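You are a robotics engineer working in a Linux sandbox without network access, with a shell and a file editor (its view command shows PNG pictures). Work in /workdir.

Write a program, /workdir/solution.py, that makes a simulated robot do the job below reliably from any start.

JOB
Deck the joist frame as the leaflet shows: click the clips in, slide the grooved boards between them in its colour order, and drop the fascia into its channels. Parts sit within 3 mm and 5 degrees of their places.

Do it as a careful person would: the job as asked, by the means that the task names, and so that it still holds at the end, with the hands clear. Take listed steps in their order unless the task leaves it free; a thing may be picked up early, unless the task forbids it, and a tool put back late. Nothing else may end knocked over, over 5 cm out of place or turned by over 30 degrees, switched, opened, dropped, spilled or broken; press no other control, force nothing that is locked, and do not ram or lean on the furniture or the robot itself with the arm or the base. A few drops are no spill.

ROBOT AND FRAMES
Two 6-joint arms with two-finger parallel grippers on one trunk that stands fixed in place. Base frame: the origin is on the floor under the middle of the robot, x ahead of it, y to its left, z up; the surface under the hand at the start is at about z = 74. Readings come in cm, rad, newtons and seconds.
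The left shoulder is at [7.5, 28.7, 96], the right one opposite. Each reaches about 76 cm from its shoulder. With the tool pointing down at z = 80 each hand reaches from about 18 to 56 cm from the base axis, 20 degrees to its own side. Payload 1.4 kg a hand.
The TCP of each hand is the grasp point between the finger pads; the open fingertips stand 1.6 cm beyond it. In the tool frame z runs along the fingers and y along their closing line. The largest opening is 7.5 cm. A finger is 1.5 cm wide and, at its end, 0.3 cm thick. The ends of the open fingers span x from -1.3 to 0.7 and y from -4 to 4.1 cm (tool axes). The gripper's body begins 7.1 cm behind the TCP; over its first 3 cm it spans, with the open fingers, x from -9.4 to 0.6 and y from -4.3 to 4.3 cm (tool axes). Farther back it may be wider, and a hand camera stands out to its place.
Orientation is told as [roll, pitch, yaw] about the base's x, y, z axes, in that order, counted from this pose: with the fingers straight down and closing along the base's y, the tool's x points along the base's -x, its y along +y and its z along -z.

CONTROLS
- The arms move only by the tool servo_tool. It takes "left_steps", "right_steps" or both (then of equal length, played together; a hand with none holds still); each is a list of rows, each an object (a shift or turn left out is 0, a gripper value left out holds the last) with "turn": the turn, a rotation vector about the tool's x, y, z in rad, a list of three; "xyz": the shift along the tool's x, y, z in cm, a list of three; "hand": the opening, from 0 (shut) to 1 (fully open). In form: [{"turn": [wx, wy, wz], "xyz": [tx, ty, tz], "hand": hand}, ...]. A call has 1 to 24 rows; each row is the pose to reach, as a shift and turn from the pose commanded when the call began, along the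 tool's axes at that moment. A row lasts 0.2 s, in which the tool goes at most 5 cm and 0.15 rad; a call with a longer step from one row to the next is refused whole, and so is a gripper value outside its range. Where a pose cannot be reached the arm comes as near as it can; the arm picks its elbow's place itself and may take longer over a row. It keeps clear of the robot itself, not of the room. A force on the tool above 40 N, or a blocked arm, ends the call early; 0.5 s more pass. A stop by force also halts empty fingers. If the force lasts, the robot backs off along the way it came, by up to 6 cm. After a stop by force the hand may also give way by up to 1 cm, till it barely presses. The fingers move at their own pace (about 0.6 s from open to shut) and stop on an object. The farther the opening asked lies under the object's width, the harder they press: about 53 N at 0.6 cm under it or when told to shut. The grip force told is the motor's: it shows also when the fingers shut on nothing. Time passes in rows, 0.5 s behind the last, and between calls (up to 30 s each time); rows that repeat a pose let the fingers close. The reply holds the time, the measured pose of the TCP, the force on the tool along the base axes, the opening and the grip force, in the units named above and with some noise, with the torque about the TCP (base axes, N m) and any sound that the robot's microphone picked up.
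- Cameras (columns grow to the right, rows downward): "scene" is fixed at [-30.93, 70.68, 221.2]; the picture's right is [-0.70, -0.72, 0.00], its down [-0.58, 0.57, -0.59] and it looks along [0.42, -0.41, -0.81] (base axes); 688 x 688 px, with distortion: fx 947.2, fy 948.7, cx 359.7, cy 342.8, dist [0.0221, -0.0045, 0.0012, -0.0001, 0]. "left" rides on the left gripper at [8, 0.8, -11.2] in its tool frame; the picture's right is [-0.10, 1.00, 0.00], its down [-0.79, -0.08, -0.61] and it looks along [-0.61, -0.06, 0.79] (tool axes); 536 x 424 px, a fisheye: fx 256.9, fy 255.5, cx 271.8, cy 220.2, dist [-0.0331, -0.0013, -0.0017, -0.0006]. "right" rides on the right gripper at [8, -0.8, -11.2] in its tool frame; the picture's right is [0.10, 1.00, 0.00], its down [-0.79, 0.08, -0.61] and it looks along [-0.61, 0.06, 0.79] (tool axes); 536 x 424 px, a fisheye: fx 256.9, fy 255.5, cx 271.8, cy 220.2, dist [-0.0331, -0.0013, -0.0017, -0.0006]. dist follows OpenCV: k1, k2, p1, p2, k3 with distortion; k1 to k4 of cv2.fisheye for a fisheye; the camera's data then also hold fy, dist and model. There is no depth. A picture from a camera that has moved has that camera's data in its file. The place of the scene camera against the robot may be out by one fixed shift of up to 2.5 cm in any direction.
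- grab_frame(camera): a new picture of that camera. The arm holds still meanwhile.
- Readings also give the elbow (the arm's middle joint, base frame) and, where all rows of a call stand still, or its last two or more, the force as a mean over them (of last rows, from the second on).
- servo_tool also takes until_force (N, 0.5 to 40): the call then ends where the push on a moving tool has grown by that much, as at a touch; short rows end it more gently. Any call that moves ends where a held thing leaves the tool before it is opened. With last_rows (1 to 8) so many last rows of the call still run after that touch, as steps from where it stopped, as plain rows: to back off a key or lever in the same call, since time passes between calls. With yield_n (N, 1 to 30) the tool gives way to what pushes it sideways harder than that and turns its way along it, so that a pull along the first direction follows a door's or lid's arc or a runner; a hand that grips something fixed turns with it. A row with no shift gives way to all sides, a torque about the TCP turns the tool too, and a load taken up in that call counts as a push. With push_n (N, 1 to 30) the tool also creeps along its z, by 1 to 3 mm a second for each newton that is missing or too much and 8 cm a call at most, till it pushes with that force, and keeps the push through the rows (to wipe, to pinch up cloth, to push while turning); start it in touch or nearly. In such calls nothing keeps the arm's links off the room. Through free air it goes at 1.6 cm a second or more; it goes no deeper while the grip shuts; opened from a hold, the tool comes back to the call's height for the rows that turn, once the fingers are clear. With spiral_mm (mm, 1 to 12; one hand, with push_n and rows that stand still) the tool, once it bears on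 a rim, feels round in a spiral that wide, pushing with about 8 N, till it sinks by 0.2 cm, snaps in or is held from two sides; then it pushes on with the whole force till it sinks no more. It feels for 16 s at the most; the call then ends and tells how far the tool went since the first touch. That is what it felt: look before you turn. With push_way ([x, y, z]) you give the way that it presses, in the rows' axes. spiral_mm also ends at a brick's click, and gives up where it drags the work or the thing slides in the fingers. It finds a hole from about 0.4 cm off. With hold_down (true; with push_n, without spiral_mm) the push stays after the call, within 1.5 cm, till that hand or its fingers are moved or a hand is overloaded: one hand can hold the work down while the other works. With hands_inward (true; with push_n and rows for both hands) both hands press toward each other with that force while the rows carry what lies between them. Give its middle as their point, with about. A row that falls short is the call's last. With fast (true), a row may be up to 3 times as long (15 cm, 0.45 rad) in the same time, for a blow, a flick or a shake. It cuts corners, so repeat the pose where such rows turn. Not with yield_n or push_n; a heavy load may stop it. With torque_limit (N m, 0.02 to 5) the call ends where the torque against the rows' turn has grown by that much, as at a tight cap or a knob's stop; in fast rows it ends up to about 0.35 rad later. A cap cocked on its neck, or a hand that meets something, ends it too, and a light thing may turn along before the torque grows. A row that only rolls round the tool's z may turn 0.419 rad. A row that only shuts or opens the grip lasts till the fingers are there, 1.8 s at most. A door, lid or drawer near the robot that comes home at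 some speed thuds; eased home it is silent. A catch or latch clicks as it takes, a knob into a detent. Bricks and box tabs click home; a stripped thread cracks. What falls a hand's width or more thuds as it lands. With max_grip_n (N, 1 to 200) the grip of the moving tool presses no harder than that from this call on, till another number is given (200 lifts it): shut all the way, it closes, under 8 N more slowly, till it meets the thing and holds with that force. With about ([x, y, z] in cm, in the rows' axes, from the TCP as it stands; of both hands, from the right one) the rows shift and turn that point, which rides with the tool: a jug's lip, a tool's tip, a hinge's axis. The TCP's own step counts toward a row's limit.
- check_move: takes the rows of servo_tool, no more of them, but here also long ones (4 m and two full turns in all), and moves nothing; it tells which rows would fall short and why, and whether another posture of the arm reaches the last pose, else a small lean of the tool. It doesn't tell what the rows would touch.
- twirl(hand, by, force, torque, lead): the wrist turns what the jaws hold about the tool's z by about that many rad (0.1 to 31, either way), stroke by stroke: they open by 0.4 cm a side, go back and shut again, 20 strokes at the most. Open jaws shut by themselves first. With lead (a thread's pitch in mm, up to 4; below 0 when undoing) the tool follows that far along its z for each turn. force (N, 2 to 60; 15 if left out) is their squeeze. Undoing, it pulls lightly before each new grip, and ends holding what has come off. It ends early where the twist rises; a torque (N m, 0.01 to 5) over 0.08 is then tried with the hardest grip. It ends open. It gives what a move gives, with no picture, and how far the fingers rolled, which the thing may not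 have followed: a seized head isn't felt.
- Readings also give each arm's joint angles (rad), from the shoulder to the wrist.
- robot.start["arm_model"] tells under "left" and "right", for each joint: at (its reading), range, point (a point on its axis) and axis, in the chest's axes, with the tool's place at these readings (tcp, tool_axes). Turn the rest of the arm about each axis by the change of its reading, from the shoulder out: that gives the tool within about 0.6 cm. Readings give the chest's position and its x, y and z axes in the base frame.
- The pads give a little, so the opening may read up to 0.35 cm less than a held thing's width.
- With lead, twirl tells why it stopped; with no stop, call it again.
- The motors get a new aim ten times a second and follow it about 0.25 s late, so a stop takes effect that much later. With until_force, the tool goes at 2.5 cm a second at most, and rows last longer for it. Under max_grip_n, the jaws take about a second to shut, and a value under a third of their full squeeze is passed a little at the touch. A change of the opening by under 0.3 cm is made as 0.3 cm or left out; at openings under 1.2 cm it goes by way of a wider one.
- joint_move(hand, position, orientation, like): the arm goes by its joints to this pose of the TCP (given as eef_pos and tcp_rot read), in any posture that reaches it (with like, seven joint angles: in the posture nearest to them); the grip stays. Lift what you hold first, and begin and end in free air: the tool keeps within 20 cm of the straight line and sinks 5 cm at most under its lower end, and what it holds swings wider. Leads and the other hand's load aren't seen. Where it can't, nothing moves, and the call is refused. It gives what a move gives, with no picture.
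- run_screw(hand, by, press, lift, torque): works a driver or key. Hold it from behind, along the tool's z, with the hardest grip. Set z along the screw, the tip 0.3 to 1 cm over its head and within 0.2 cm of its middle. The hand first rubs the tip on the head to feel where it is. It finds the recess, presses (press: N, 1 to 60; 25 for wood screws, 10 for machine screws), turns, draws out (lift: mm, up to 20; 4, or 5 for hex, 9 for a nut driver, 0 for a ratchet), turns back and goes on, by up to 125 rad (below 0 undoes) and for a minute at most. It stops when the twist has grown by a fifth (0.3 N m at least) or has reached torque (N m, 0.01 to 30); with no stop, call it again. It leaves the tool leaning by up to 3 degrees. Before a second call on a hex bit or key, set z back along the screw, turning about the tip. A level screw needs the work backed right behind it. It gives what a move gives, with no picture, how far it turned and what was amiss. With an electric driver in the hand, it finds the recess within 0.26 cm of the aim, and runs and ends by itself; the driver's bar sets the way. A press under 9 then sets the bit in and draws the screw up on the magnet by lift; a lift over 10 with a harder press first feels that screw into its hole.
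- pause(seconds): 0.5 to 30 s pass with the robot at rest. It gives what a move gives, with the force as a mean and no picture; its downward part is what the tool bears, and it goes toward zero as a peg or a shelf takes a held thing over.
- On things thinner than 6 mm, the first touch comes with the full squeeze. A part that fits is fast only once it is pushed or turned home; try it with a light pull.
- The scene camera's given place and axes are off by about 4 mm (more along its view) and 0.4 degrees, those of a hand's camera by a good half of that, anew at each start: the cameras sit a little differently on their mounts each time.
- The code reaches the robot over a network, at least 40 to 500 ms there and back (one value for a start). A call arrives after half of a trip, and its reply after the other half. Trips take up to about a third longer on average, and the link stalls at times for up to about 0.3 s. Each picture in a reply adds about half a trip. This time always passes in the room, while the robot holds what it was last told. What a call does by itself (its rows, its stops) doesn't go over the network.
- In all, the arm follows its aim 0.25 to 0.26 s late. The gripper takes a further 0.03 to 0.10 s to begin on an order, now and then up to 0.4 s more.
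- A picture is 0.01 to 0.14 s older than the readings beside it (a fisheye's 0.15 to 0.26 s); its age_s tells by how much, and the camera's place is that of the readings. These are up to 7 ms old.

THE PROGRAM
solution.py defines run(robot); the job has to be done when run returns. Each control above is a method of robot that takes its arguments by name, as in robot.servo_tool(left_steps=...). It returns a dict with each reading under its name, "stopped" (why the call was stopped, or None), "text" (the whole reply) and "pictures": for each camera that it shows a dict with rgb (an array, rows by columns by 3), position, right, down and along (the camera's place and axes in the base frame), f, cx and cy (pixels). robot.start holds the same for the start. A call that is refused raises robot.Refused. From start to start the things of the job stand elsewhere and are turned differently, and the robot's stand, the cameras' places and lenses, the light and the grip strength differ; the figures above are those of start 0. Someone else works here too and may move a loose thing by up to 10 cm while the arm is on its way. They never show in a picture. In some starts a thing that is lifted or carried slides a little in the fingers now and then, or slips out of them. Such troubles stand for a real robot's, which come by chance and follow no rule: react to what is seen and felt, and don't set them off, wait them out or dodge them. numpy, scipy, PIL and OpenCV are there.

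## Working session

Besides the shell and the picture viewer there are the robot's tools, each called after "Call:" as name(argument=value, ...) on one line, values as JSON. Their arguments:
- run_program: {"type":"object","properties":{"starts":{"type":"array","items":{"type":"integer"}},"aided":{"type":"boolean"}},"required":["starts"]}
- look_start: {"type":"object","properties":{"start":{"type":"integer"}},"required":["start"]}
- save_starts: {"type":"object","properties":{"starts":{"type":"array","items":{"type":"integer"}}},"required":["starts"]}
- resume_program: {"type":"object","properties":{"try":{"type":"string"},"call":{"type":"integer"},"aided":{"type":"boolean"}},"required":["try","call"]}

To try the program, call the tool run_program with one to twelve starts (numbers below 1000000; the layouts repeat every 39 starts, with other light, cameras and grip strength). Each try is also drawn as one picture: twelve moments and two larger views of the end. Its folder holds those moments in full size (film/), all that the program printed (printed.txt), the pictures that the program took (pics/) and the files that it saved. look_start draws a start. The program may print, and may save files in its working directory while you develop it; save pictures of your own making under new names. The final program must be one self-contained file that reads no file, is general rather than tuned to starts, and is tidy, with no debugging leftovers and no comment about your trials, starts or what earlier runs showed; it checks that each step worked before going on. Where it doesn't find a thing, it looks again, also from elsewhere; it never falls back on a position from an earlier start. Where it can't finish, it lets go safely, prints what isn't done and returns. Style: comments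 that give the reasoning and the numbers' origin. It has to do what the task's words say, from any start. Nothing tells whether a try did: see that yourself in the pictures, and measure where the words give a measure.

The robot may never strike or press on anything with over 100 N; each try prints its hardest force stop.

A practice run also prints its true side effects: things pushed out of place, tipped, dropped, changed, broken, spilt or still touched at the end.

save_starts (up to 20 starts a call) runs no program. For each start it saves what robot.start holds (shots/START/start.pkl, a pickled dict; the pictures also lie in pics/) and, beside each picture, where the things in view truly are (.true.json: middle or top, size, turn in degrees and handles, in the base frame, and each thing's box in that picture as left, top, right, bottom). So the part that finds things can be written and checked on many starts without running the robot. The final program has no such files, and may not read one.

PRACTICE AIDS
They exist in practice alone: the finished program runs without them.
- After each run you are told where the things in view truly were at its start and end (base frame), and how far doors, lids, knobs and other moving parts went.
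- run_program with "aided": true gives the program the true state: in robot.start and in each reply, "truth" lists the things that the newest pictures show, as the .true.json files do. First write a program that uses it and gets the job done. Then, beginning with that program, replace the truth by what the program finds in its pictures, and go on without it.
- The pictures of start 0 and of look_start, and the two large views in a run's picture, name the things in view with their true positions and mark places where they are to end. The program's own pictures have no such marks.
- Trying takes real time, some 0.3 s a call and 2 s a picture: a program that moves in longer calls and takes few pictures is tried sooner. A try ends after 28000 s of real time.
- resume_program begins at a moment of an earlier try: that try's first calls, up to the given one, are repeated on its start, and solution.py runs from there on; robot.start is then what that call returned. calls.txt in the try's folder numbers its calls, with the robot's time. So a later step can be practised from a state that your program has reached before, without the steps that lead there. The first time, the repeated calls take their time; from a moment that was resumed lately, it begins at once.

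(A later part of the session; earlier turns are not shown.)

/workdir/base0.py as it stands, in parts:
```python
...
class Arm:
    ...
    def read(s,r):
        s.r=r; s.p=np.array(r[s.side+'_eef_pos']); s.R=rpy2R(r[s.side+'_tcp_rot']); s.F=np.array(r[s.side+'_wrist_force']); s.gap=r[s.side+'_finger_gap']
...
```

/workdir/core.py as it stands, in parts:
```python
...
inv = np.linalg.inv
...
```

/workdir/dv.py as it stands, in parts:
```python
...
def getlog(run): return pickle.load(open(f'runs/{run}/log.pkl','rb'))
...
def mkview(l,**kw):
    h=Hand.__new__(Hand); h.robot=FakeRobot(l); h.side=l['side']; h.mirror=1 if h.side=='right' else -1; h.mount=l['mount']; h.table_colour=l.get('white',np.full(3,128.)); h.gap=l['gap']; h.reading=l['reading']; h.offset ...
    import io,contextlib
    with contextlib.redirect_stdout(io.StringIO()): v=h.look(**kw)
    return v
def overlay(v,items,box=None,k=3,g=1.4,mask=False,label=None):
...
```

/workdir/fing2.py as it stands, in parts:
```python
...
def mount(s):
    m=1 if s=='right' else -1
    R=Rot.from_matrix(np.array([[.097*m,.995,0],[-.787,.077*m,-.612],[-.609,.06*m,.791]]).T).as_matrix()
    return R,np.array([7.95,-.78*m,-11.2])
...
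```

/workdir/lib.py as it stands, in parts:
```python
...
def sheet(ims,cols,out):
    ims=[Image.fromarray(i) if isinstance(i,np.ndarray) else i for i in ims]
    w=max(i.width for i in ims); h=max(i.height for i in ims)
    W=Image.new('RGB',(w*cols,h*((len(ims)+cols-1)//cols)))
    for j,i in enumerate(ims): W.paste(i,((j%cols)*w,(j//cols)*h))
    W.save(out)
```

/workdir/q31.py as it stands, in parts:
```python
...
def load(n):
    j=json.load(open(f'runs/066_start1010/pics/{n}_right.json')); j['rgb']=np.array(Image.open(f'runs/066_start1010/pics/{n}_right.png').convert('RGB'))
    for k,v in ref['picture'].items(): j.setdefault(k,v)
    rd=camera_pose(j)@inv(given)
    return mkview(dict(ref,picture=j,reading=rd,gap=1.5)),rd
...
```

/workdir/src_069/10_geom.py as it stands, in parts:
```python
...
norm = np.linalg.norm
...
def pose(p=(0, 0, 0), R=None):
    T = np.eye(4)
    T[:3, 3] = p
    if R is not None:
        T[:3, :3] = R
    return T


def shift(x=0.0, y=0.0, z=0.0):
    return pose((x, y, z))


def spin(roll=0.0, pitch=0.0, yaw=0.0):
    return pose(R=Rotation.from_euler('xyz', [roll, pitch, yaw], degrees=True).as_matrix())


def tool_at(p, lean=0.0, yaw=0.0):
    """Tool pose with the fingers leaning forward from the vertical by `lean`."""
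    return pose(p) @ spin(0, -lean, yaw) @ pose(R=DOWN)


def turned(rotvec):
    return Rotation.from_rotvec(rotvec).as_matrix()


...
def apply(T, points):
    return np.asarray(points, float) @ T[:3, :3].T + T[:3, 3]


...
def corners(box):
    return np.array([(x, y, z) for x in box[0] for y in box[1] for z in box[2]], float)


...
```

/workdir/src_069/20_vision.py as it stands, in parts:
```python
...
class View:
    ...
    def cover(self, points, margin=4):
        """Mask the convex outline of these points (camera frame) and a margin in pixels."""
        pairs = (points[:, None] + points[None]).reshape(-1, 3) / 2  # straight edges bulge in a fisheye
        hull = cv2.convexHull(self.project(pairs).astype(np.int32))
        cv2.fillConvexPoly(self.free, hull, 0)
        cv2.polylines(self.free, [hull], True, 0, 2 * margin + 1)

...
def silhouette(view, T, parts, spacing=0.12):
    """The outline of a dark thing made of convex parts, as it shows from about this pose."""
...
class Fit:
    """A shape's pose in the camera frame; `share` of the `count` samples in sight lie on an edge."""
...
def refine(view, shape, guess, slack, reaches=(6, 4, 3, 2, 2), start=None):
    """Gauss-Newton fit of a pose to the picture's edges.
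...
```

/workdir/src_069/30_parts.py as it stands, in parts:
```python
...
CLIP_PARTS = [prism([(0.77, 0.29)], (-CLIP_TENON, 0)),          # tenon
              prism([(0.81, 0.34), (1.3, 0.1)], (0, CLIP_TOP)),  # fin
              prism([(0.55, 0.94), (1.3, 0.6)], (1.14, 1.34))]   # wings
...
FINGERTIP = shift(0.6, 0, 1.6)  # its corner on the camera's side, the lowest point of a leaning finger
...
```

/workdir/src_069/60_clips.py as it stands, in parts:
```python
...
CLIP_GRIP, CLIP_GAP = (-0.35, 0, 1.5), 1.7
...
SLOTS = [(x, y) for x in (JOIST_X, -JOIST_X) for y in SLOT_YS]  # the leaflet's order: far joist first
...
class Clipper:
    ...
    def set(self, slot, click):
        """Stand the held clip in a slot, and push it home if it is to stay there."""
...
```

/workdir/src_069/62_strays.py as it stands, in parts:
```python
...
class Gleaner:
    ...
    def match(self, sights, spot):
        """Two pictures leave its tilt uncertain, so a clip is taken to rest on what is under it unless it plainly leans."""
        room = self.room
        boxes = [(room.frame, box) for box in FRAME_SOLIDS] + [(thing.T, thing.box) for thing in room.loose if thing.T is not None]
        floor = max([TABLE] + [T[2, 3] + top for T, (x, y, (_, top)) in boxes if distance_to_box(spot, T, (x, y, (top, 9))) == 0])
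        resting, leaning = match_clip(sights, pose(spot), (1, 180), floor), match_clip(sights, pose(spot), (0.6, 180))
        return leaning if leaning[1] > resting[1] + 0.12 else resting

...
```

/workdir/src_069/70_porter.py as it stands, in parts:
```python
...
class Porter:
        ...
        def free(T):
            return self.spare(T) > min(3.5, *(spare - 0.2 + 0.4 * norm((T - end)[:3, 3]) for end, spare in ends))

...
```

```bash
cd /workdir && for d in runs/069_*; do echo -n "$d rim $(grep -c '! rim' $d/trace.txt) slid $(grep -c '! clip slid' $d/trace.txt) leans: "; grep '^HOP' $d/trace.txt | awk '{for(i=1;i<=NF;i++) if($i=="left"||$i=="right") printf "%s%s ", substr($i,1,1), $(i+1)}'; echo; done; grep -n -A28 '^HOP' runs/069_start271/trace.txt | sed -n '1,75p' | cut -c1-170
```

```text
runs/069_start271 rim 1 slid 0 leans: l30 l30 l30 r30 r30 l25 r30 l25 r30 r30 
runs/069_start272 rim 1 slid 0 leans: r30 l30 r45 r35 r30 r35 r30 r30 r30 
runs/069_start273 rim 2 slid 0 leans: r30 l30 r30 l30 r35 r30 r30 l30 r30 r30 r30 
runs/069_start274 rim 1 slid 0 leans: r30 l30 r50 r35 l40 r30 r30 l30 r30 r30 r30 
runs/069_start275 rim 3 slid 0 leans: r45 r35 r30 r30 r30 r30 r30 r25 l30 
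runs/069_start276 rim 1 slid 0 leans: l25 r30 r30 r30 r30 r25 r25 r25 
runs/069_start277 rim 2 slid 0 leans: r30 l30 r30 l30 r50 r40 r30 l30 r50 r30 r30 
runs/069_start278 rim 1 slid 0 leans: l30 l30 r30 r30 l35 r30 r30 r25 
runs/069_start279 rim 0 slid 0 leans: r35 r30 r30 r30 r30 r30 r25 r25 
runs/069_start280 rim 2 slid 0 leans: r30 l30 r30 l30 r50 l30 r30 l35 r30 l30 r30 l30 r30 l30 r30 
runs/069_start281 rim 0 slid 0 leans: r30 l30 r30 l30 r40 r30 r30 l30 r30 r30 r30 
runs/069_start282 rim 1 slid 0 leans: r35 l30 r35 l30 r50 r35 r30 l30 r30 l30 r30 r30 
53:HOP (-2.5, 5.7) left 30 (5.0, 9.6)
54-   r t=13.1 n=9 at [ 27.93 -45.13 101.98] lag [-0.07 -0.13 -0.02] F [-0.7  0.7 -0.5] gap 7.5/0  
55-   l t=17.2 n=17 at [44.89 -4.91 84.69] lag [-0.07 -0.09  0.5 ] F [-0.2  0.   0.1] gap 1.71/0  
56-   pic 4 left
57-   clip holder 1.00/105 moved [0.53 0.56 0.18] [ 0.26 -0.73  0.12]
58-   at [48.6  -9.91 76.  ] [0.   0.   1.85] twist [-1.17 -1.67  1.88]
59-   l t=19.1 n=5 at [45.22 -4.58 80.94] lag [-0.14 -0.36  0.46] F [ 1.  -0.5  0.4] gap 1.71/0  
60-   l t=20.1 n=2 at [45.31 -4.22 80.67] lag [-0.11 -0.27  0.15] F [ 0.5 -0.4 -0.1] gap 1.71/0  
61-   l t=21.2 n=2 at [45.3  -4.17 80.75] lag [-0.1  -0.13 -0.09] F [-1.7  1.4 -1.2] gap 1.71/0  
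62-   pic 5 left
63-   clip holder 1.00/89 moved [0.21 0.12 0.05] [0.19 0.3  0.33]
64-   at [48.85 -9.82 76.  ] [0.   0.   2.19] twist [-1.35 -1.97  1.88]
65-   l t=22.7 n=3 at [45.56 -4.29 79.63] lag [-0.05 -0.18  0.36] F [-1.1  1.4 -0.2] gap 1.71/0  
66-   l t=23.8 n=2 at [45.63 -4.29 79.28] lag [ 0.07 -0.23  0.45] F [ 0.6 -1.  -0.3] gap 1.71/0  
67-  grasp off [-0.22 -0.07  1.59] [-179.5    30.37 -179.93]
68-   l t=25.3 n=3 at [45.63 -4.27 79.23] lag [ 0.07 -0.21  0.4 ] F [-0.5  0.7  0.8] gap 0.56/51  
69-  held [1.19 0.   3.04] [180.   -30.37 180.  ] tip [-0.22  0.    1.54] [180.    30.37 180.  ]
70-   l t=27.1 n=6 at [45.38 -4.09 81.17] lag [-0.18 -0.03 -0.66] F [0.4 0.1 0.7] gap 0.56/51  
71-   l t=31.2 n=17 at [47.98 24.43 87.09] lag [ 0.12 -0.17  0.36] F [-0.4 -0.5  0.4] gap 0.56/51  
72-   pic 6 left
73-   clip 0.98/48 moved [ 0.09  0.01 -0.02] [ 0.22 -1.16  0.14]
74-   frame 0.95/195 offset [-0.   -0.24  0.53] twist [-0.83 -1.91  1.92]
75-  clip at [ 0.23 -0.25  5.22] [ 0.82 -1.55  0.47]
76-   l t=34.7 n=13 at [47.8  24.7  83.81] lag [ 0.05 -0.06  0.28] F [0.  0.4 0.3] gap 0.56/51  
77-   pic 7 left
78-   clip 0.83/47 moved [ 0.03 -0.   -0.03] [ 0.01 -0.43  0.17]
79-   frame 0.96/189 offset [ 0.02 -0.07  0.48] twist [-0.84 -1.89  2.03]
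80-  clip at [0.03 0.26 1.5 ] [-0.19 -0.35 -0.26]
81-   l t=38.2 n=13 at [47.78 24.6  83.83] lag [ 0.03 -0.08  0.2 ] F [-0.4  0.2  0.7] gap 0.56/51  
--
92:HOP (2.5, 5.7) left 30 (5.0, 3.2)
93-   l t=53.9 n=14 at [49.95 -3.83 83.88] lag [-0.55  0.22 -0.31] F [-1.   1.4 -0.1] gap 1.67/0  
94-   pic 9 left
95-   clip holder 1.00/103 moved [-0.17 -0.02  0.27] [ 0.46 -0.05  0.19]
96-   at [48.68 -9.95 76.  ] [0.   0.   2.38] twist [-1.34 -1.88  2.1 ]
97-   l t=55.6 n=4 at [50.31 -4.37 81.28] lag [-0.56  0.03 -0.02] F [-2.2  1.1 -0.3] gap 1.67/0  
98-   l t=56.7 n=2 at [50.3  -4.13 80.86] lag [-0.58  0.08 -0.14] F [ 4.2 -4.7 -0.3] gap 1.67/0  
99-   pic 10 left
100-   clip holder 1.00/102 moved [0.14 0.12 0.01] [-0.04 -0.17  0.06]
101-   at [48.79 -9.83 76.  ] [0.   0.   2.43] twist [-1.3  -1.71  2.1 ]
102-   l t=58.2 n=3 at [50.35 -4.21 79.4 ] lag [-0.64 -0.07  0.07] F [ 0.1 -0.7  0.4] gap 1.67/0  
103-   l t=59.3 n=2 at [50.38 -4.12 79.18] lag [-0.68 -0.14  0.06] F [-1.1  1.4  1.3] gap 1.67/1  
104-  grasp off [-0.38 -0.07  1.49] [-179.66   30.27 -179.57]
105-   l t=60.7 n=3 at [50.42 -4.11 79.21] lag [-0.64 -0.13  0.09] F [-1.7  1.6  1.3] gap 0.56/51  
106-  held [1.08 0.   3.09] [180.   -30.38 180.  ] tip [-0.34  0.    1.52] [180.    30.38 180.  ]
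107-   l t=62.6 n=6 at [50.36 -3.99 81.15] lag [-0.7  -0.01 -0.97] F [ 1.9  0.  -0.1] gap 0.56/51  
108-   l t=66.0 n=14 at [47.39 18.19 86.56] lag [-0.35 -0.01 -0.15] F [ 1.6 -1.2  0.7] gap 0.56/52  
109-   pic 11 left
110-   clip 0.98/45 moved [0.12 0.02 0.04] [ 0.33 -1.46  0.1 ]
111-   frame 0.92/211 offset [-0.01 -0.35  0.48] twist [-0.99 -1.9   1.83]
112-  clip at [-0.34 -0.21  4.74] [ 0.58 -0.91  0.15]
113-   l t=69.4 n=12 at [47.78 18.32 84.13] lag [-0.33  0.12  0.18] F [ 0.3 -0.4  0.5] gap 0.56/51  
114-   pic 12 left
115-   clip 0.96/46 moved [ 0.03 -0.01 -0.04] [-0.09  0.12  0.05]
116-   frame 0.92/197 offset [ 0.04 -0.18  0.48] twist [-1.04 -1.88  2.01]
117-  clip at [0.15 0.27 1.96] [-0.24  0.03 -0.37]
118-   l t=72.5 n=11 at [47.64 18.18 83.71] lag [-0.37  0.08  0.06] F [-0.8 -0.8  0.4] gap 0.56/50  
119-   pic 13 left
120-   clip 0.79/47 moved [-0.04  0.01 -0.08] [ 0.32  3.12 -0.03]
--
134:HOP (-2.5, 1.9) left 30 (5.0, -3.2)
135-   l t=92.0 n=14 at [44.9  -7.85 84.04] lag [-0.68  0.21 -0.14] F [ 0.1 -0.7 -0.1] gap 1.67/0  
136-   pic 15 left
137-   clip holder 1.00/121 moved [-0.12 -0.01  0.43] [ 0.1  -0.2  -0.17]
138-   at [48.62 -9.87 76.  ] [0.   0.   2.26] twist [-1.23 -1.75  1.98]
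139-   l t=93.7 n=4 at [45.51 -8.22 80.96] lag [-0.6   0.09 -0.17] F [-0.5 -0.2  0.8] gap 1.67/0  
140-   l t=94.8 n=2 at [45.31 -8.15 80.78] lag [-0.71  0.04 -0.37] F [ 0.5 -0.8 -0.5] gap 1.67/0  
141-   pic 16 left
142-   clip holder 1.00/101 moved [-0.05 -0.07  0.  ] [ 0.15  0.07 -0.  ]
143-   at [48.59 -9.97 76.  ] [0.   0.   2.26] twist [-1.38 -1.82  1.98]
144-   l t=96.3 n=3 at [45.3  -8.16 79.54] lag [-0.8   0.07 -0.01] F [-0.9  0.1  0.9] gap 1.67/0  
145-   l t=97.4 n=2 at [45.39 -8.16 79.13] lag [-0.79  0.1  -0.06] F [-2.2  3.8 -0.1] gap 1.67/0  
146-  grasp off [-0.34  0.03  1.45] [-179.75   30.21 -179.65]
147-   l t=98.8 n=3 at [45.5  -8.18 79.28] lag [-0.68  0.08  0.09] F [-1.1  1.2  1.9] gap 0.56/51  
148-  held [1.22 0.   3.09] [180.   -30.38 180.  ] tip [-0.22  0.    1.6 ] [180.    30.38 180.  ]
```

```bash
cd /workdir && python3 - <<'E'
from dv import *
L=getlog('069_start271')
for t in L[7]['truth']:
    if 'clip' in t['name'] and t['centre'][2]>80 or 'frame' in t['name'] or 'joist' in t['name']: print(t)
print(L[7].keys())
E
grep -n 'frame \[' runs/069_start271/trace.txt | head -2; grep -n "held\b" src/62_strays.py src/65_watch.py src/85_job.py; cat src/85_job.py
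```

```text
{'name': 'black deck clip', 'centre': [48.1, 24.9, 81.1], 'size': [1.9, 2.6, 3.7], 'yaw': -90.0, 'tilt': 1, 'foot_top_z': [79.2, 82.9]}
dict_keys(['side', 'picture', 'reading', 'pose', 'mount', 'white', 'gap', 't', 'truth'])
11:frame [43.36 15.   79.  ] [ 0.    0.   -0.02]
src/62_strays.py:116:        self.hand = self.held = self.askew = None  # while it is held by its waist
src/62_strays.py:243:        held, high = inv(tool) @ T, max(4, CLEAR + 1 - tool[2, 3])
src/62_strays.py:246:            hand.settle(shift(z=above) @ T @ inv(held), 0.2, 2, 0.4)
src/62_strays.py:247:            if (hand.pose @ held - T)[2, 3] > above + 1.2:
src/62_strays.py:254:        hand.settle(T @ inv(held), tries=1)
src/62_strays.py:261:        self.hand, self.held, self.askew = hand, pose((inv(hand.pose) @ T)[:3, 3] * (1, 0, 1), held[:3, :3]), askew
src/62_strays.py:266:        """Set a clip that is held by its waist on the free table, in the pose from which it is easiest to go on."""
src/62_strays.py:272:        rests = [(awkwardness(rest @ inv(self.held)) + 10 * (tilt(rest) > 45), rest) for rest in UPRIGHTS + LYING if not self.askew]
src/62_strays.py:273:        rests.append((20, pose(R=(self.barred[-1][1] @ self.held)[:3, :3])))  # as it lay
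src/62_strays.py:278:            cost = self.leeway_cost(hand, T @ inv(self.held), hand.gap + 1.4)
src/62_strays.py:284:        tool, self.spot = option[0] @ inv(self.held), option[0][:3, 3]
src/62_strays.py:289:            hand.settle(shift(z=above) @ tool, 0.5, 2, 0.3, 0.02, self.held)
src/62_strays.py:290:        hand.slide((((tool - hand.pose) @ self.held)[2, 3] - 0.4) * UP, pace=0.4)
src/62_strays.py:310:                return hold[0], between_pads(self.held @ inv(WAIST)), hold[1]
src/65_watch.py:8:# How far a held thing may be from where the readings put it (cm and degrees): after a short move, after a
src/65_watch.py:79:        LOG[-1].update(held=fit.T, size=thing.size, blocks=view.blocks, camera=hand.camera, guess=guess, slack=slack, frame=self.room.frame, fittings=self.room.fittings(), name=thing.name)  #DBG
# ---------------------------------------------------------------------------
# The job
# ---------------------------------------------------------------------------

def persist(room, step, porter=None, tries=6):
    """Try a step several times, with empty hands after each setback; tells whether it worked."""
    for _ in range(tries):
        try:
            if porter:
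                porter.unload()
            step()
            return True
        except (Setback, room.left.robot.Refused, ValueError) as setback:  # the last: a fit that has no solution
            if isinstance(setback, ValueError): print('!', traceback.format_exc()[-500:])  #DBG
            print(f'Setback: {setback}.')
            print('!', room.left.reply['time_s'], room.right.reply['time_s'], setback)  #DBG
    return False


def work(room):
    """The leaflet's steps in its order. Each builds on the last, so one that keeps failing ends the job."""
    clipper, facer = Clipper(room), Facer(room)
    deckers = [Decker(room, board, lane) for board, lane in zip((room.grey, room.beige, room.red), LANES)]
    steps = [('finding the frame', room.survey, None)]
    steps += [(f'clip {k + 1}', functools.partial(clipper.fit, slot), clipper.gleaner) for k, slot in enumerate(SLOTS)]
    steps += [(f'the {decker.board.name}', decker.lay, decker.porter) for decker in deckers]
    steps += [('the fascia', facer.fit, facer.porter)]
    steps = [step for step in steps if step[0] not in room.__dict__.setdefault('done', [])]  #DBG
    while steps and persist(room, *steps[0][1:]):
        room.done.append(steps[0][0]); mark(room, steps[0][0])  #DBG
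        steps.pop(0)
    for put_back in [clipper.put_back, clipper.gleaner.unload, facer.porter.unload] + [decker.porter.unload for decker in deckers]:
        persist(room, put_back)
    persist(room, room.withdraw)
    print('Not done: ' + ', '.join(step[0] for step in steps) + '.' if steps else 'The deck is done.')
    print('!', [step[0] for step in steps][:1])  #DBG


def run(robot):
    work(Room(robot))
```

```bash
cd /workdir && cat > q41.py <<'E'
# collect held-clip picture sequences from aided traces
from dv import *
import sys,re,glob
def vec(s): return np.array([float(x) for x in s.split()])
def unshow(p,e): return pose(p)@spin(*e)
seqs=[]
for run in sorted(glob.glob('runs/069_*'))+sorted(glob.glob('runs/068_*')):
    run=run[5:]
    try: L=getlog(run)
    except Exception: continue
    tr=open(f'runs/{run}/trace.txt').read().split('\n')
    m=next(re.match(r'frame \[(.*?)\] \[(.*?)\]',l) for l in tr if l.startswith('frame ['))
    frame=unshow(vec(m[1]),vec(m[2]))
    # true frame from clips that are home
    pts=[]
    for l in L:
        for c in l['truth'] or []:
            if 'deck clip' in c['name'] and abs(c['centre'][2]-79.6)<0.06 and c.get('tilt',0)<2:
                d=np.array(c['centre'][:2])-frame[:2,3]
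                s=min(SLOTS,key=lambda s:norm(d-s))
                if norm(d-s)<2.5: pts.append((s,tuple(c['centre'][:2])))
    pts=set(pts)
    if len({p[0] for p in pts})<6: continue
    true=np.mean([np.array(p)-s for s,p in pts],0)
    cur=None
    for n,line in enumerate(tr):
        m=re.match(r'\s+held \[(.*?)\] \[(.*?)\]',line)
        if m: cur=dict(run=run,taken=unshow(vec(m[1]),vec(m[2])),pics=[],frame=frame); seqs.append(cur); rim=False; continue
        if line.startswith('HOP') or 'slipped' in line: cur=None
        if line.startswith('! rim') and cur: rim=True; cur['pics'][-1]['rim']=True
        m=re.match(r'\s+pic (\d+) ',line)
        if m and cur and tr[n+1].startswith('   clip ') and 'holder' not in tr[n+1]:
            k=n+2+tr[n+2].startswith('!')
            f=re.match(r'\s+frame .*offset \[(.*?)\] twist \[(.*?)\]',tr[k])
            if not f or 'BAD' in tr[k]: continue
            l=L[int(m[1])]
            P=pose(l['reading'][:3,3]+vec(f[1]),turned(np.radians(vec(f[2])))@l['reading'][:3,:3])
            c=[c for c in l['truth'] if 'deck clip' in c['name'] and c['centre'][2]>80.2]
            if not c: continue
            cur['pics'].append(dict(l=l,P=P,i=int(m[1]),centre=np.array(c[0]['centre'])-(*true,79),tilt=c[0].get('tilt',0),after=rim))
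seqs=[s for s in seqs if s['pics']]
for s in seqs:
    for p in s['pics']: p['l']={k:v for k,v in p['l'].items() if k!='truth'}
pickle.dump(seqs,open('/tmp/seqs.pkl','wb'))
print(len(seqs),sum(len(s['pics']) for s in seqs))
E
python3 q41.py; grep -n "def show" -A4 src/10_geom.py; nproc
```

```text
187 667
99:def show(T):  #DBG
100-    return f"{T[:3, 3]} {Rotation.from_matrix(T[:3, :3]).as_euler('xyz', degrees=True)}"  #DBG
101-
102-
2
```

```bash
cd /workdir && cat > q42.py <<'E'
from dv import *
import sys,copy
seqs=pickle.load(open('/tmp/seqs.pkl','rb'))
def uncreep(held,taken,mount,k=0.7):
    spot=apply(held,np.array(CLIP_GRIP))
    ray,crept=spot-mount[:3,3],apply(inv(taken),spot)[0]-CLIP_GRIP[0]
    return pose(-k*crept*ray/(ray@taken[:3,0]))@held
def fitit(view,mount,held,slack):
    guesses=[inv(mount)@held@shift(z=-s) for s in (0,0.4,0.8)]
    fits=[refine(view,silhouette(view,T,CLIP_PARTS),T,slack,(5,3,2,2)) for T in guesses]
    return max(fits,key=lambda f:f.share+0.1*(f is fits[0]))
def masked(p,frame,margin=3):
    v=copy.copy(p['v']); v.free=v.free.copy()
    cam=p['P']@p['l']['mount']
    for x,y in SLOTS:
        v.cover(apply(inv(cam)@frame,corners(((x-0.8,x+0.8),(y-0.3,y+0.3),(0,0)))),margin)
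    return v
S=(0.12,0.03,0.12,0.5,2,0.5)
def V0(s):
    held=s['taken']
    for p in s['pics']:
        m=p['l']['mount']; f=fitit(p['v'],m,held,S)
        if f.share>0.6: held=uncreep(m@f.T,s['taken'],m)
        yield held,f
def V1(s,S2=S,margin=3,anchor=False):
    held=ref=s['taken']
    for k,p in enumerate(s['pics']):
        m=p['l']['mount']; f=fitit(masked(p,s['frame'],margin),m,ref if anchor else held,S if k==0 else S2)
        if f.share>0.6: held=uncreep(m@f.T,s['taken'],m)
        if k==0: ref=held
        yield held,f
def V3(s):
    held=s['taken']
    for k,p in enumerate(s['pics']):
        m=p['l']['mount']
        if k==0:
            f=fitit(masked(p,s['frame']),m,held,S)
            if f.share>0.6: held=uncreep(m@f.T,s['taken'],m)
        yield held,f
def V4(s):
    for k,p in enumerate(s['pics']): yield s['taken'],Fit(0,1,1)
variants=dict(old=V0,mask=V1,masktight=lambda s:V1(s,(0.12,0.03,0.12,0.5,0.5,0.5)),maskanchor=lambda s:V1(s,anchor=True),first=V3,taken=V4)
if __name__=='__main__':
  res={k:[] for k in variants}
  for s in seqs:
    for p in s['pics']: p['v']=mkview(p['l'])
    for name,V in variants.items():
        for k,(p,(held,f)) in enumerate(zip(s['pics'],V(s))):
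            T=inv(s['frame'])@p['P']@held
            e=apply(T,np.array([0,0,0.625]))-p['centre']
            res[name].append([k,p['after'],*e,np.degrees(np.arctan2(T[0,2],T[2,2])),np.degrees(np.arccos(T[2,2])),p['tilt'],f.share,f.count,apply(T,np.array([0,0,-1.2]))[0]-apply(inv(s['frame'])@p['P']@s['taken'],np.array([0,0,-1.2]))[0]])
    for p in s['pics']: del p['v']
  np.set_printoptions(precision=3)
  for name,r in res.items():
    r=np.array(r); h=r[r[:,0]>0]
    print(f'{name:11s}',len(h),'mean',h[:,2:5].mean(0),'sd',h[:,2:5].std(0),'p99',np.quantile(np.abs(h[:,2:5]-h[:,2:5].mean(0)),.99,0),'tilt err rms %.2f'%np.sqrt(((h[:,6]-h[:,7])**2).mean()),'share %.2f count %.0f'%(h[:,8].mean(),h[:,9].mean()),'tip vs taken %.3f sd %.3f'%(h[:,10].mean(),h[:,10].std()))
  pickle.dump(res,open('/tmp/res.pkl','wb'))
E
time python3 q42.py
```

```text
old         480 mean [-0.024 -0.017  0.1  ] sd [0.062 0.037 0.059] p99 [0.184 0.084 0.173] tilt err rms 1.39 share 0.89 count 47 tip vs taken 0.041 sd 0.081
mask        480 mean [-0.02  -0.016  0.104] sd [0.058 0.037 0.056] p99 [0.146 0.084 0.142] tilt err rms 1.18 share 0.96 count 32 tip vs taken 0.050 sd 0.059
masktight   480 mean [-0.018 -0.016  0.108] sd [0.06  0.037 0.055] p99 [0.154 0.084 0.137] tilt err rms 1.29 share 0.96 count 32 tip vs taken 0.059 sd 0.054
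maskanchor  480 mean [-0.018 -0.016  0.105] sd [0.058 0.037 0.055] p99 [0.149 0.084 0.141] tilt err rms 1.22 share 0.96 count 32 tip vs taken 0.056 sd 0.055
first       480 mean [-0.008 -0.016  0.11 ] sd [0.057 0.038 0.052] p99 [0.145 0.085 0.136] tilt err rms 1.30 share 0.97 count 47 tip vs taken 0.069 sd 0.055
taken       480 mean [-0.049 -0.016  0.026] sd [0.06  0.038 0.063] p99 [0.142 0.093 0.168] tilt err rms 0.47 share 1.00 count 1 tip vs taken 0.000 sd 0.000
real	0m55.733s
user	0m55.059s
sys	0m0.743s
```

```bash
cd /workdir && python3 - <<'E'
import json,numpy as np
for i in [125,130,136,138,140,142,192,196,203,205,212,242,249,253,262,268,273,279,281,283,285,288,292,294,298,303,307,317,328,339,351,387,398,440,500,600,676]:
    try: j=json.load(open(f'runs/071_start1034/pics/{i:03d}_right.json'))
    except Exception: continue
    a=j['along']; print(i,j['position'],round(np.degrees(np.arctan2(np.hypot(*a[:2]),-a[2]))-37.8,1),end=' | ')
E
```

```text
125 [25.05, -17.52, 90.15] 29.9 | 130 [25.26, -18.39, 86.54] 31.1 | 136 [34.53, 2.01, 92.36] 29.6 | 138 [35.09, 1.88, 89.9] 29.8 | 140 [34.81, 1.97, 89.58] 32.5 | 142 [34.53, 2.18, 89.59] 32.6 | 192 [20.45, -17.68, 91.74] 24.9 | 196 [20.82, -17.54, 87.62] 26.0 | 203 [25.25, 7.91, 93.14] 24.9 | 205 [25.85, 8.35, 91.28] 25.2 | 212 [25.23, 8.45, 90.61] 27.8 | 242 [20.68, -21.55, 87.85] 24.2 | 249 [26.7, 1.05, 95.43] 20.9 | 253 [25.71, 1.94, 91.14] 24.9 | 262 [25.85, 2.01, 91.09] 24.7 | 268 [20.75, -24.73, 93.23] 15.5 | 273 [21.11, -25.41, 89.62] 15.5 | 279 [26.9, -4.73, 95.34] 14.5 | 281 [27.47, -4.63, 93.01] 14.1 | 283 [26.53, -4.69, 91.84] 19.8 | 285 [26.43, -4.59, 91.73] 19.8 | 288 [26.11, -4.49, 91.63] 21.6 | 292 [25.22, -4.35, 90.62] 27.2 | 294 [25.44, -4.33, 90.78] 26.3 | 298 [25.7, -4.24, 91.15] 24.4 | 303 [26.08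, -4.5, 91.29] 23.1 | 307 [26.04, -4.4, 91.21] 23.1 | 317 [25.93, -4.13, 91.31] 23.5 | 328 [24.99, -4.25, 90.07] 29.9 | 339 [25.3, -4.07, 90.27] 28.6 | 351 [24.95, -4.12, 90.01] 29.1 | 387 [24.95, -3.93, 89.77] 31.8 | 398 [24.59, -4.26, 89.29] 33.4 | 440 [24.56, -3.99, 89.32] 33.2 | 600 [24.07, -4.15, 88.71] 35.8 | 676 [23.89, -3.9, 88.82] 36.0 | 
```

```bash
cd /workdir && cat > q43.py <<'E'
from q42 import *
def VA(s,S,margin=3,k=0,inset=0):
    parts=CLIP_PARTS
    for p in s['pics']:
        m=p['l']['mount']; ref=s['taken']
        f=fitit(p['vm'] if margin==3 else masked(p,s['frame'],margin),m,ref,S)
        yield (uncreep(m@f.T,ref,m,k) if f.share>0.6 else ref),f
variants=dict(old=V0,taken=V4,
 a12=lambda s:VA(s,(0.12,0.03,0.12,0.5,0.5,0.5)),
 a12u=lambda s:VA(s,(0.12,0.03,0.12,0.5,0.5,0.5),k=0.7),
 a6_15=lambda s:VA(s,(0.06,0.03,0.15,0.5,0.5,0.5)),
 a6_6=lambda s:VA(s,(0.06,0.03,0.06,0.5,0.5,0.5)),
 a3_15=lambda s:VA(s,(0.03,0.03,0.15,0.5,0.5,0.5)),
 a6_15m2=lambda s:VA(s,(0.06,0.03,0.15,0.5,0.5,0.5),2),
 )
res={k:[] for k in variants}
for s in seqs:
    for p in s['pics']: p['v']=mkview(p['l']); p['vm']=masked(p,s['frame'])
    for name,V in variants.items():
        for k,(p,(held,f)) in enumerate(zip(s['pics'],V(s))):
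            T=inv(s['frame'])@p['P']@held; T0=inv(s['frame'])@p['P']@s['taken']
            e=apply(T,np.array([0,0,-1.2]))-(p['centre']-1.825*T0[:3,2])
            res[name].append([k,p['after'],*e,f.share,f.count,np.degrees(np.arctan2(s['taken'][0,2],-s['taken'][2,2]))])
    for p in s['pics']: del p['v'],p['vm']
np.set_printoptions(precision=3)
for name,r in res.items():
    r=np.array(r); h=r[r[:,0]>0]
    print(f'{name:9s}','mean',h[:,2:5].mean(0),'sd',h[:,2:5].std(0),'p99',np.quantile(np.abs(h[:,2:5]-h[:,2:5].mean(0)),.99,0),'share %.2f min %.2f count %.0f min %.0f'%(h[:,5].mean(),h[:,5].min(),h[:,6].mean(),h[:,6].min()))
pickle.dump(res,open('/tmp/res.pkl','wb'))
E
time python3 q43.py
```

```text
old       mean [-0.008 -0.01   0.1  ] sd [0.096 0.039 0.059] p99 [0.343 0.087 0.172] share 0.89 min 0.68 count 47 min 41
taken     mean [-0.049 -0.016  0.026] sd [0.06  0.038 0.063] p99 [0.142 0.093 0.168] share 1.00 min 1.00 count 1 min 1
a12       mean [ 0.023 -0.013  0.057] sd [0.053 0.037 0.05 ] p99 [0.144 0.087 0.12 ] share 0.96 min 0.74 count 32 min 19
a12u      mean [-0.028 -0.014  0.086] sd [0.056 0.037 0.053] p99 [0.141 0.087 0.125] share 0.96 min 0.74 count 32 min 19
a6_15     mean [-0.027 -0.013  0.09 ] sd [0.056 0.037 0.054] p99 [0.136 0.087 0.129] share 0.96 min 0.74 count 32 min 19
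a6_6      mean [-0.008 -0.013  0.069] sd [0.054 0.037 0.052] p99 [0.132 0.087 0.125] share 0.96 min 0.74 count 32 min 19
a3_15     mean [-0.043 -0.014  0.1  ] sd [0.059 0.038 0.056] p99 [0.142 0.087 0.131] share 0.96 min 0.74 count 32 min 19
a6_15m2   mean [-0.027 -0.013  0.089] sd [0.056 0.037 0.054] p99 [0.142 0.086 0.13 ] share 0.96 min 0.75 count 33 min 21
real	1m31.783s
user	1m31.058s
sys	0m0.773s
```

```bash
cd /workdir && grep -c "clip slid" runs/*/trace.txt | grep -v ":0" | tr '\n' ' '; echo; python3 - <<'E'
import pickle,numpy as np
np.set_printoptions(precision=2,suppress=True,linewidth=200)
r=np.array(pickle.load(open('/tmp/res.pkl','rb'))['taken'])
seqs=pickle.load(open('/tmp/seqs.pkl','rb'))
ids=[(s['run'],p['i'],p['tilt']) for s in seqs for p in s['pics']]
for i in np.argsort(-np.abs(r[:,2:5]-r[:,2:5].mean(0)).max(1))[:12]: print(ids[i],r[i])
E
ls runs/*/log.pkl | wc -l; df -h /workdir | tail -1
```

```text
('069_start274', 60, 1) [  3.     0.    -0.19  -0.06   0.24   1.     1.   -29.88]
('069_start279', 42, 2) [  2.     0.    -0.02   0.03   0.22   1.     1.   -25.08]
('069_start279', 43, 2) [  3.     0.     0.05   0.01   0.21   1.     1.   -25.08]
('069_start279', 40, 2) [  0.     0.     0.05  -0.01   0.21   1.     1.   -25.08]
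('068_start267', 69, 2) [  1.     0.    -0.07   0.02   0.2    1.     1.   -29.66]
('069_start280', 62, 1) [  2.     0.    -0.05   0.01  -0.14   1.     1.   -30.49]
('069_start281', 58, 0) [  1.     0.    -0.07  -0.04   0.19   1.     1.   -29.87]
('069_start274', 7, 1) [  1.     0.    -0.05  -0.03  -0.14   1.     1.   -30.64]
('068_start264', 45, 2) [  0.     0.     0.06  -0.1    0.19   1.     1.   -24.83]
('069_start280', 60, 2) [  0.     0.    -0.09   0.03  -0.13   1.     1.   -30.49]
('068_start265', 47, 2) [  2.     1.    -0.06  -0.01   0.18   1.     1.   -25.35]
('069_start274', 10, 2) [  0.     0.     0.01   0.    -0.13   1.     1.   -30.26]
280
/dev/vda        252G   33G   49G  40% /
```

```bash
cd /workdir && sed -n '105,314p' src/62_strays.py
```

```text
    points = [np.linspace(a, b, 6) for _, lines in finger_lines(mirror, gap) for line in lines for a, b in zip(line, line[1:])]
    return np.vstack(points + [corners([np.linspace(a, b, 2 + int((b - a) / 2)) for a, b in box]) for box in hand_boxes(gap)[2:]])


class Gleaner:
    """Finds a fallen clip, stands it up on the table by its waist if need be, and takes it by its fin."""

    def __init__(self, room):
        self.room = room
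        self.spot = None                # about where the clip is
        self.grips = {}                 # the (hand, lean) pairs that can set it, with their costs
        self.hand = self.held = self.askew = None  # while it is held by its waist
        self.barred = []                # (hand, tool pose) that did not get hold of it
        self.viewed = []                # ((hand, lean, yaw), spot) of each look for it

    def sight(self, hand):
        """A picture in which the clips that stand in their places are covered, and its camera."""
        room, holder, view = self.room, self.room.holder, hand.look()
        anchored = room.sight_frame(hand, view)
        standing = [room.frame @ shift(*slot) for slot in room.parked + room.clicked]
        if holder.T is not None:  # the frame tells where it is, and it stands in for the frame where that does not show
            guess = inv(hand.camera) @ holder.T
            fit = search(view, holder.shape(guess), guess, (1, 1, 0.7, 2, 2, 4), starts=8)
            print(f'   holder {fit.share:.2f}/{fit.count} moved', show(inv(guess) @ fit.T))  #DBG
            if fit.share > 0.85 and fit.count > 60 and anchored:
                holder.rest_at(hand.camera @ fit.T)
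            elif fit.share > 0.85 and fit.count > 60:
                hand.correct(holder.T @ inv(fit.T))
            standing += [holder.T @ shift(*seat) for seat in holder.seats]
        to_camera = inv(hand.camera)
        for T, part in itertools.product(standing, CLIP_PARTS[1:]):
            view.cover(apply(to_camera @ T, part), 3)
        view.blocks = [(to_camera @ room.frame, [grown(box, 0.15) for box in FRAME_SOLIDS + CHANNEL_BOXES])]
        LOG[-1].update(camera=hand.camera, free=view.free.copy(), frame=room.frame)  #DBG
        return view, hand.camera

    def leeway_cost(self, hand, T, gap):
        """What it costs the arm to come down to this pose; more the nearer the hand is to anything, and with the frame out of sight."""
        room, cost = self.room, hand.strain(T)
        if cost == np.inf or hand.off_body(T, gap) < 1:
            return np.inf
        points = apply(shift(z=0.7) @ T, hand_surface(hand.mirror, round(gap, 1)))  # lifted off what the clip lies on
        walls = [grown(box, -0.3) for box in FRAME_SOLIDS]  # a finger may brush them
        boxes = [(room.frame, box) for box in walls + CHANNEL_BOXES + room.fittings() + [LEAFLET_BOX]]
        boxes += [(thing.T, box) for thing in room.loose if thing.T is not None for box in [thing.box] + thing.solids]
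        gaps = np.min([points[:, 2] - TABLE] + [distance_to_box(points, *box) for box in boxes], 0)
        spare = (gaps - 0.08 * norm(points - T[:3, 3], axis=1)).min()  # the wrist may be 5 degrees off
        bearing = (inv(T @ hand.mount) @ room.frame)[:3, 3]
        cost += np.clip(8 * (0.6 - bearing[2] / norm(bearing)), 0, 6)
        return cost + hand.strain(shift(z=5) @ T) / 2 + 5 * max(0, 0.6 - spare) if spare > -0.1 else np.inf

    def overlook(self, spot):
        """Two sights of this spot, 8 cm apart, from where the frame hides least of the table round it; rather from a new side."""
        room, options, sights = self.room, [], []
        floor = apply(inv(room.frame), (*spot[:2], TABLE + 1)) + corners([(-2, 0, 2), (-1, 1), [0]])
        for side in itertools.product(room.hands, (-10, 5, 20, 35, 48), range(-90, 91, 30)):
            hand, lean, yaw = side
            # The spot is then 24 cm from the camera, and clear of the fingers in its picture.
            tools = [shift(y=aside) @ tool_at(spot, lean, yaw) @ inv(pose(hand.mount[:3, 3] + (-4, 0, 24))) for aside in (-4, 4)]
            hidden = np.mean([behind(floor, (inv(room.frame) @ T @ hand.mount)[:3, 3], FRAME_SOLIDS) for T in tools])
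            stale = sum(side == other and norm(spot - where) < 5 for other, where in self.viewed)
            options.append((30 * hidden + abs(lean) / 20 + abs(yaw) / 60 + 6 * stale, side, tools))
        _, option = cheapest(options, lambda side, tools: sum(self.leeway_cost(side[0], shift(z=-2) @ T, FULL_GAP) for T in tools) / 2)
        if option:
            side, tools = option
            print('OVERLOOK', spot, _, side[0].side, side[1:])  #DBG
            self.viewed.append((side, spot))
            for T in tools:
                room.travel(side[0], T, FULL_GAP)
                sights.append(self.sight(side[0]))
        return sights

    def locate(self):
        """The clip's pose. It is sought where it fell, then between the joists and all round the frame."""
        room = self.room
        table = np.dstack([GRID, np.full(GRID.shape[:2], TABLE)])
        within = distance_to_box(table, room.frame, grown(BENCH, 3)) == 0
        for box in CHANNEL_BOXES:  # they are dark inside
            within &= distance_to_box(table, room.frame, box) > 0.5
        elsewhere = [(0, -6), (0, 6), (-17, 0), (-15, -24), (2, -24), (-5, -40), (-15, 24), (2, 24)]
        spots = [self.spot, *sorted(apply(room.frame, [(x, y, 1 - FRAME_HEIGHT) for x, y in elsewhere]), key=lambda p: norm(p - self.spot))]
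        best = (0.35, None)  # a clip that is half hidden has to do if nothing better shows
        for spot in spots:
            for _ in range(2):  # what shows at the pictures' edges gets a closer look
                sights = self.overlook(spot)
                found = itertools.islice(dark_spots(sights, within), 4 if sights else 0)
                T, share = max((self.match(sights, p) for p in found), key=lambda fit: fit[1], default=(None, 0))
                if share < 0.25:
                    break
                if share > best[0] and norm((T[:3, 3] - spot)[:2]) < 7:
                    best = (share, T)
                if best[0] > 0.5:
                    return best[1]
                spot = T[:3, 3]
        if best[1] is None:
            raise Setback('the fallen clip is nowhere to be seen')
        return best[1]

    def match(self, sights, spot):
        """Two pictures leave its tilt uncertain, so a clip is taken to rest on what is under it unless it plainly leans."""
        room = self.room
        boxes = [(room.frame, box) for box in FRAME_SOLIDS] + [(thing.T, thing.box) for thing in room.loose if thing.T is not None]
        floor = max([TABLE] + [T[2, 3] + top for T, (x, y, (_, top)) in boxes if distance_to_box(spot, T, (x, y, (top, 9))) == 0])
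        resting, leaning = match_clip(sights, pose(spot), (1, 180), floor), match_clip(sights, pose(spot), (0.6, 180))
        return leaning if leaning[1] > resting[1] + 0.12 else resting

    def holds(self, T):
        """(Cost, hand, tool pose, opening, whether askew) of the holds on a clip in this pose.

        By its fin it can go to its slot; each time that it has to be set down before that counts 10.
        The fingers' backs slope by 18 degrees, so rolled by that much they go straight down along a wall.
        """
        leans, rolls = (-33, -28, -15, 0, 10, 20, 30, 38, 45), (0, -18, 18)
        for ((hand, lean), cost), flip, roll in itertools.product(self.grips.items() if tilt(T) < 40 else (), (0, 180), rolls):
            place = T @ spin(roll, 0, flip) @ inv(WAIST)
            yield cost + abs(roll) / 3, hand, clip_grasp(place, lean), CLIP_GAP, False
        # Its ends are 2.6 cm apart and its wings' tips 1.9 cm.
        for hand, (turn, gap), lean in itertools.product(self.room.hands, ((0, 4), (90, 3.3), (180, 4), (270, 3.3)), leans):
            if abs((T @ spin(yaw=turn))[2, 0]) < 0.35:
                tool = tool_at(T[:3, 3], lean, heading(T @ spin(yaw=turn)) + 90) @ inv(PINCH)
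                later = min(10, *(awkwardness(upright @ inv(T) @ tool) for upright in UPRIGHTS))
                yield 10 + awkwardness(tool) + later, hand, tool, gap, False
        # Met askew, it turns between the pads as they shut.
        for yaw, roll, lean in itertools.product(range(-90, 91, 30), rolls, leans[2:-1]):
            tool = pose(T[:3, 3] + abs(roll) / 40 * UP) @ spin(roll, 0, heading(self.room.frame) + yaw) @ tool_at((0, 0, 0), lean) @ inv(PINCH)
            across = apply(inv(tool) @ T, CLIP_POINTS)[:, 1]
            for hand in self.room.hands:
                yield 25 + awkwardness(tool), hand, tool @ shift(y=(across.min() + across.max()) / 2), np.ptp(across) + 1.1, True

    def best_hold(self, T, bound=np.inf):
        def extra(hand, tool, gap, _):
            return self.leeway_cost(hand, tool, gap) + 8 * sum(other is hand and norm((T - tool)[:3]) < 1.5 for other, T in self.barred)

        return cheapest(self.holds(T), extra, bound)

    def pick(self, T, hand, tool, gap, askew):
        """Take the clip, steering by its picture wherever that shows it."""
        self.barred.append((hand, tool))
        held, high = inv(tool) @ T, max(4, CLEAR + 1 - tool[2, 3])
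        self.room.travel(hand, hand.drawn_in(shift(z=high) @ tool), gap, height=CLEAR + 4)
        for above, slack in ((high, 1.2), (2.5, 0.5), (1.8, 0.3)):
            hand.settle(shift(z=above) @ T @ inv(held), 0.2, 2, 0.4)
            if (hand.pose @ held - T)[2, 3] > above + 1.2:
                hand.slide(high * UP, pace=1.5)
                raise Setback('something is in the way of the fingers')
            seen, share = match_clip([self.sight(hand)], T, (slack, 4))
            if share > 0.7:  # one picture tells the direction well, but not the distance
                eye, ray = hand.camera[:3, 3], (seen - hand.camera)[:3, 3]
                T = pose(eye + ray * (T[2, 3] - eye[2]) / ray[2], T[:3, :3])
        hand.settle(T @ inv(held), tries=1)
        hand.slide(max(0, (hand.reading - hand.aim)[2, 3]) * UP)  # should the fingertips bear on the table
        hand.grip(0)
        if not 0.35 < hand.gap < (0.9 if gap == CLIP_GAP else 4.4):
            hand.grip(max(gap, hand.gap + 1))
            hand.slide(high * UP, pace=1.5)
            raise Setback('the fingers missed the fallen clip')
        self.hand, self.held, self.askew = hand, pose((inv(hand.pose) @ T)[:3, 3] * (1, 0, 1), held[:3, :3]), askew
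        hand.load, hand.cargo = min(hand.gap, 0.6), np.zeros((0, 3))  # it may yet turn and leave the fingers closer
        hand.slide(high * UP, pace=1.5)

    def unload(self):
        """Set a clip that is held by its waist on the free table, in the pose from which it is easiest to go on."""
        room, hand = self.room, self.hand
        if not (hand and hand.load):
            return
        spots = apply(room.frame, corners([range(-22, 12, 4), range(-36, 37, 4), [-FRAME_HEIGHT]]))
        spots = spots[np.min([distance_to_box(spots, *obstacle) for obstacle in room.obstacles(None)], 0) > 5]
        rests = [(awkwardness(rest @ inv(self.held)) + 10 * (tilt(rest) > 45), rest) for rest in UPRIGHTS + LYING if not self.askew]
        rests.append((20, pose(R=(self.barred[-1][1] @ self.held)[:3, :3])))  # as it lay
        options = [(cost + 0.05 * norm(spot - room.frame[:3, 3]), pose(spot - apply(rest, CLIP_POINTS)[:, 2].min() * UP) @ spin(yaw=yaw) @ rest)
                   for cost, rest in rests if cost < np.inf for spot in spots for yaw in range(0, 360, 30)]

        def extra(T):  # its next hold counts with what it costs beyond a good one
            cost = self.leeway_cost(hand, T @ inv(self.held), hand.gap + 1.4)
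            return cost + max(0, self.best_hold(T, 25)[0] - (1 if tilt(T) < 45 else 13)) if cost < np.inf else cost

        cost, option = cheapest(options, extra)
        if option is None:
            raise Setback('there is no room to set the clip down')
        tool, self.spot = option[0] @ inv(self.held), option[0][:3, 3]
        print('PUT', cost, show(inv(room.frame) @ option[0]), '|', show(tool @ pose(R=DOWN)))  #DBG
        room.travel(hand, shift(z=5) @ tool, height=CLEAR + 4)
        for above in (2, 1):
            room.sight_frame(hand, hand.look())
            hand.settle(shift(z=above) @ tool, 0.5, 2, 0.3, 0.02, self.held)
        hand.slide((((tool - hand.pose) @ self.held)[2, 3] - 0.4) * UP, pace=0.4)
        hand.grip(hand.gap + 1.4)
        hand.slide(6 * UP, pace=1)
        self.barred, self.viewed = [], []

    def recover(self, grips):
        """Gives the hand that ends up holding the clip by its fin, the clip's pose in its axes, and where it took it."""
        self.grips = grips
        self.room.review()  # the hands will move low among the other things
        for thing in self.room.loose:
            self.room.find(thing)
        for _ in range(5):
            T = self.locate()
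            self.spot, hold = T[:3, 3], self.best_hold(T)[1]
            if hold is None:
                raise Setback('no hand gets at the fallen clip')
            print('!GLEAN', apply(inv(self.room.frame), T[:3, 3]).round(), round(tilt(T)), hold[0].side, round(hold[2], 1), hold[3], Rotation.from_matrix(hold[1][:3, :3] @ DOWN).as_euler('xyz', True).round(), [round(t['tilt']) for t in LOG[-1]['truth'] or [] if 'deck clip' in t['name'] and norm(t['centre'] - T[:3, 3]) < 2])  #DBG
            self.pick(T, *hold)
            if hold[2] == CLIP_GAP:
                self.hand = None
                return hold[0], between_pads(self.held @ inv(WAIST)), hold[1]
            self.unload()
        raise Setback('the fallen clip does not stay upright')
```

```bash
cd /workdir && python3 - <<'E'
import glob,re,numpy as np
rows=[]
for f in sorted(glob.glob('runs/*/trace.txt')):
    first=False
    tr=open(f).read().split('\n')
    for n,l in enumerate(tr):
        if re.match(r'\s+held \[',l): first=True
        m=re.match(r'   clip (\d\.\d\d)/(\d+) moved \[(.*?)\] \[(.*?)\]',l)
        if m and first:
            first=False
            rows.append((f[5:-10],tr[n-1].strip(),float(m[1]),int(m[2]),*map(float,m[3].split()),float(m[4].split()[1])))
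a=np.array([r[2:] for r in rows]); print(len(rows),a.mean(0).round(2),a.std(0).round(2))
for r,x in zip(rows,a):
    if int(r[0][:3])>25 and (x[0]<0.7 or abs(x[2])>0.35 or abs(x[4])>0.3 or abs(x[5])>6): print(r)
E
```

```text
1813 [ 0.97 47.31  0.11  0.    0.06 -0.93] [0.04 2.2  0.05 0.02 0.04 1.07]
('037_start74', 'pic 83 right', 0.67, 48, 0.1, 0.02, 0.02, -2.08)
('050_start207', 'pic 81 right', 0.67, 42, 0.11, 0.03, 0.02, -1.76)
('051_start215', 'pic 45 right', 0.67, 42, 0.13, -0.02, 0.02, -3.81)
('059_start322', 'pic 89 left', 0.66, 47, 0.06, -0.01, 0.07, 1.07)
('059_start322', 'pic 95 right', 0.67, 49, 0.14, -0.0, 0.06, 0.29)
('059_start322', 'pic 102 left', 0.64, 47, 0.09, -0.0, 0.05, 0.27)
('060_start306', 'pic 79 left', 0.65, 43, 0.22, 0.0, 0.21, 1.02)
('061_start328', 'pic 84 right', 0.38, 52, -0.02, 0.01, -0.04, -3.22)
('061_start331', 'pic 57 left', 0.54, 50, -0.05, -0.01, -0.08, -2.93)
('062_start254', 'pic 57 right', 0.69, 39, 0.12, 0.01, 0.02, -3.5)
('067_start1010', 'pic 51 right', 0.69, 42, 0.12, -0.01, 0.03, -2.05)
```

```bash
cd /workdir && cat > q44.py <<'E'
from dv import *
ims=[]
for run,i in (('061_start328',84),('061_start331',57),('060_start306',79),('062_start254',57)):
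    l=getlog(run)[i]; v=mkview(l); mount=l['mount']
    tr=open(f'runs/{run}/trace.txt').read().split('\n')
    n=next(k for k,x in enumerate(tr) if x.strip().startswith(f'pic {i} '))
    print(run,[x.strip()[:110] for x in tr[n-14:n] if 'held' in x or 'GLEAN' in x or 'HOP' in x][-2:])
    fits=[]
    for lean in (10,20,30,40,50,60):
      for z in (1.5,1.9,2.3):
        T=inv(mount)@FINGERTIP@inv(tool_at((-0.35,0,z),lean)); f=None
        for k in range(2): f=refine(v,silhouette(v,T if f is None else f.T,CLIP_PARTS),T,(0.2,0.03,0.3,0.5,6,0.5),(5,3,2,2),None if f is None else f.T)
        fits.append(f)
    f=max(fits,key=Fit.merit); tip=inv(mount@f.T)@FINGERTIP
    print(f'  {f.share:.2f}/{f.count} tip {tip[:3,3]} lean {np.degrees(np.arctan2(tip[0,2],-tip[2,2])):.0f}',[(c['centre'],c.get('tilt')) for c in l['truth'] or [] if 'deck clip' in c['name'] and c['centre'][2]>80.2])
    ims.append(overlay(v,[(silhouette(v,f.T,CLIP_PARTS),f.T)],(216,99,326,229),3,1.7,label=i))
sheet(ims,4,'v/a.png')
E
python3 q44.py
```

```text
061_start328 []
  0.58/62 tip [-0.04 -0.01  2.62] lean 49 [([47.8, -8.5, 84.0], 172)]
061_start331 []
  0.98/47 tip [-0.34  0.01  1.55] lean 28 [([47.9, 7.3, 85.1], 2)]
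060_start306 ['held [1.15 0.   3.04] [180.   -29.94 180.  ] tip [-0.24  0.    1.53] [180.    29.94 180.  ]']
  0.68/41 tip [-0.66  0.01  1.37] lean 20 [([48.7, 2.0, 84.5], 179)]
062_start254 ['held [0.7  0.   3.08] [180.   -19.87 180.  ] tip [-0.41  0.    1.43] [180.    19.87 180.  ]']
  0.68/38 tip [-0.57 -0.01  1.59] lean 16 [([37.8, -4.9, 83.8], 2)]
```

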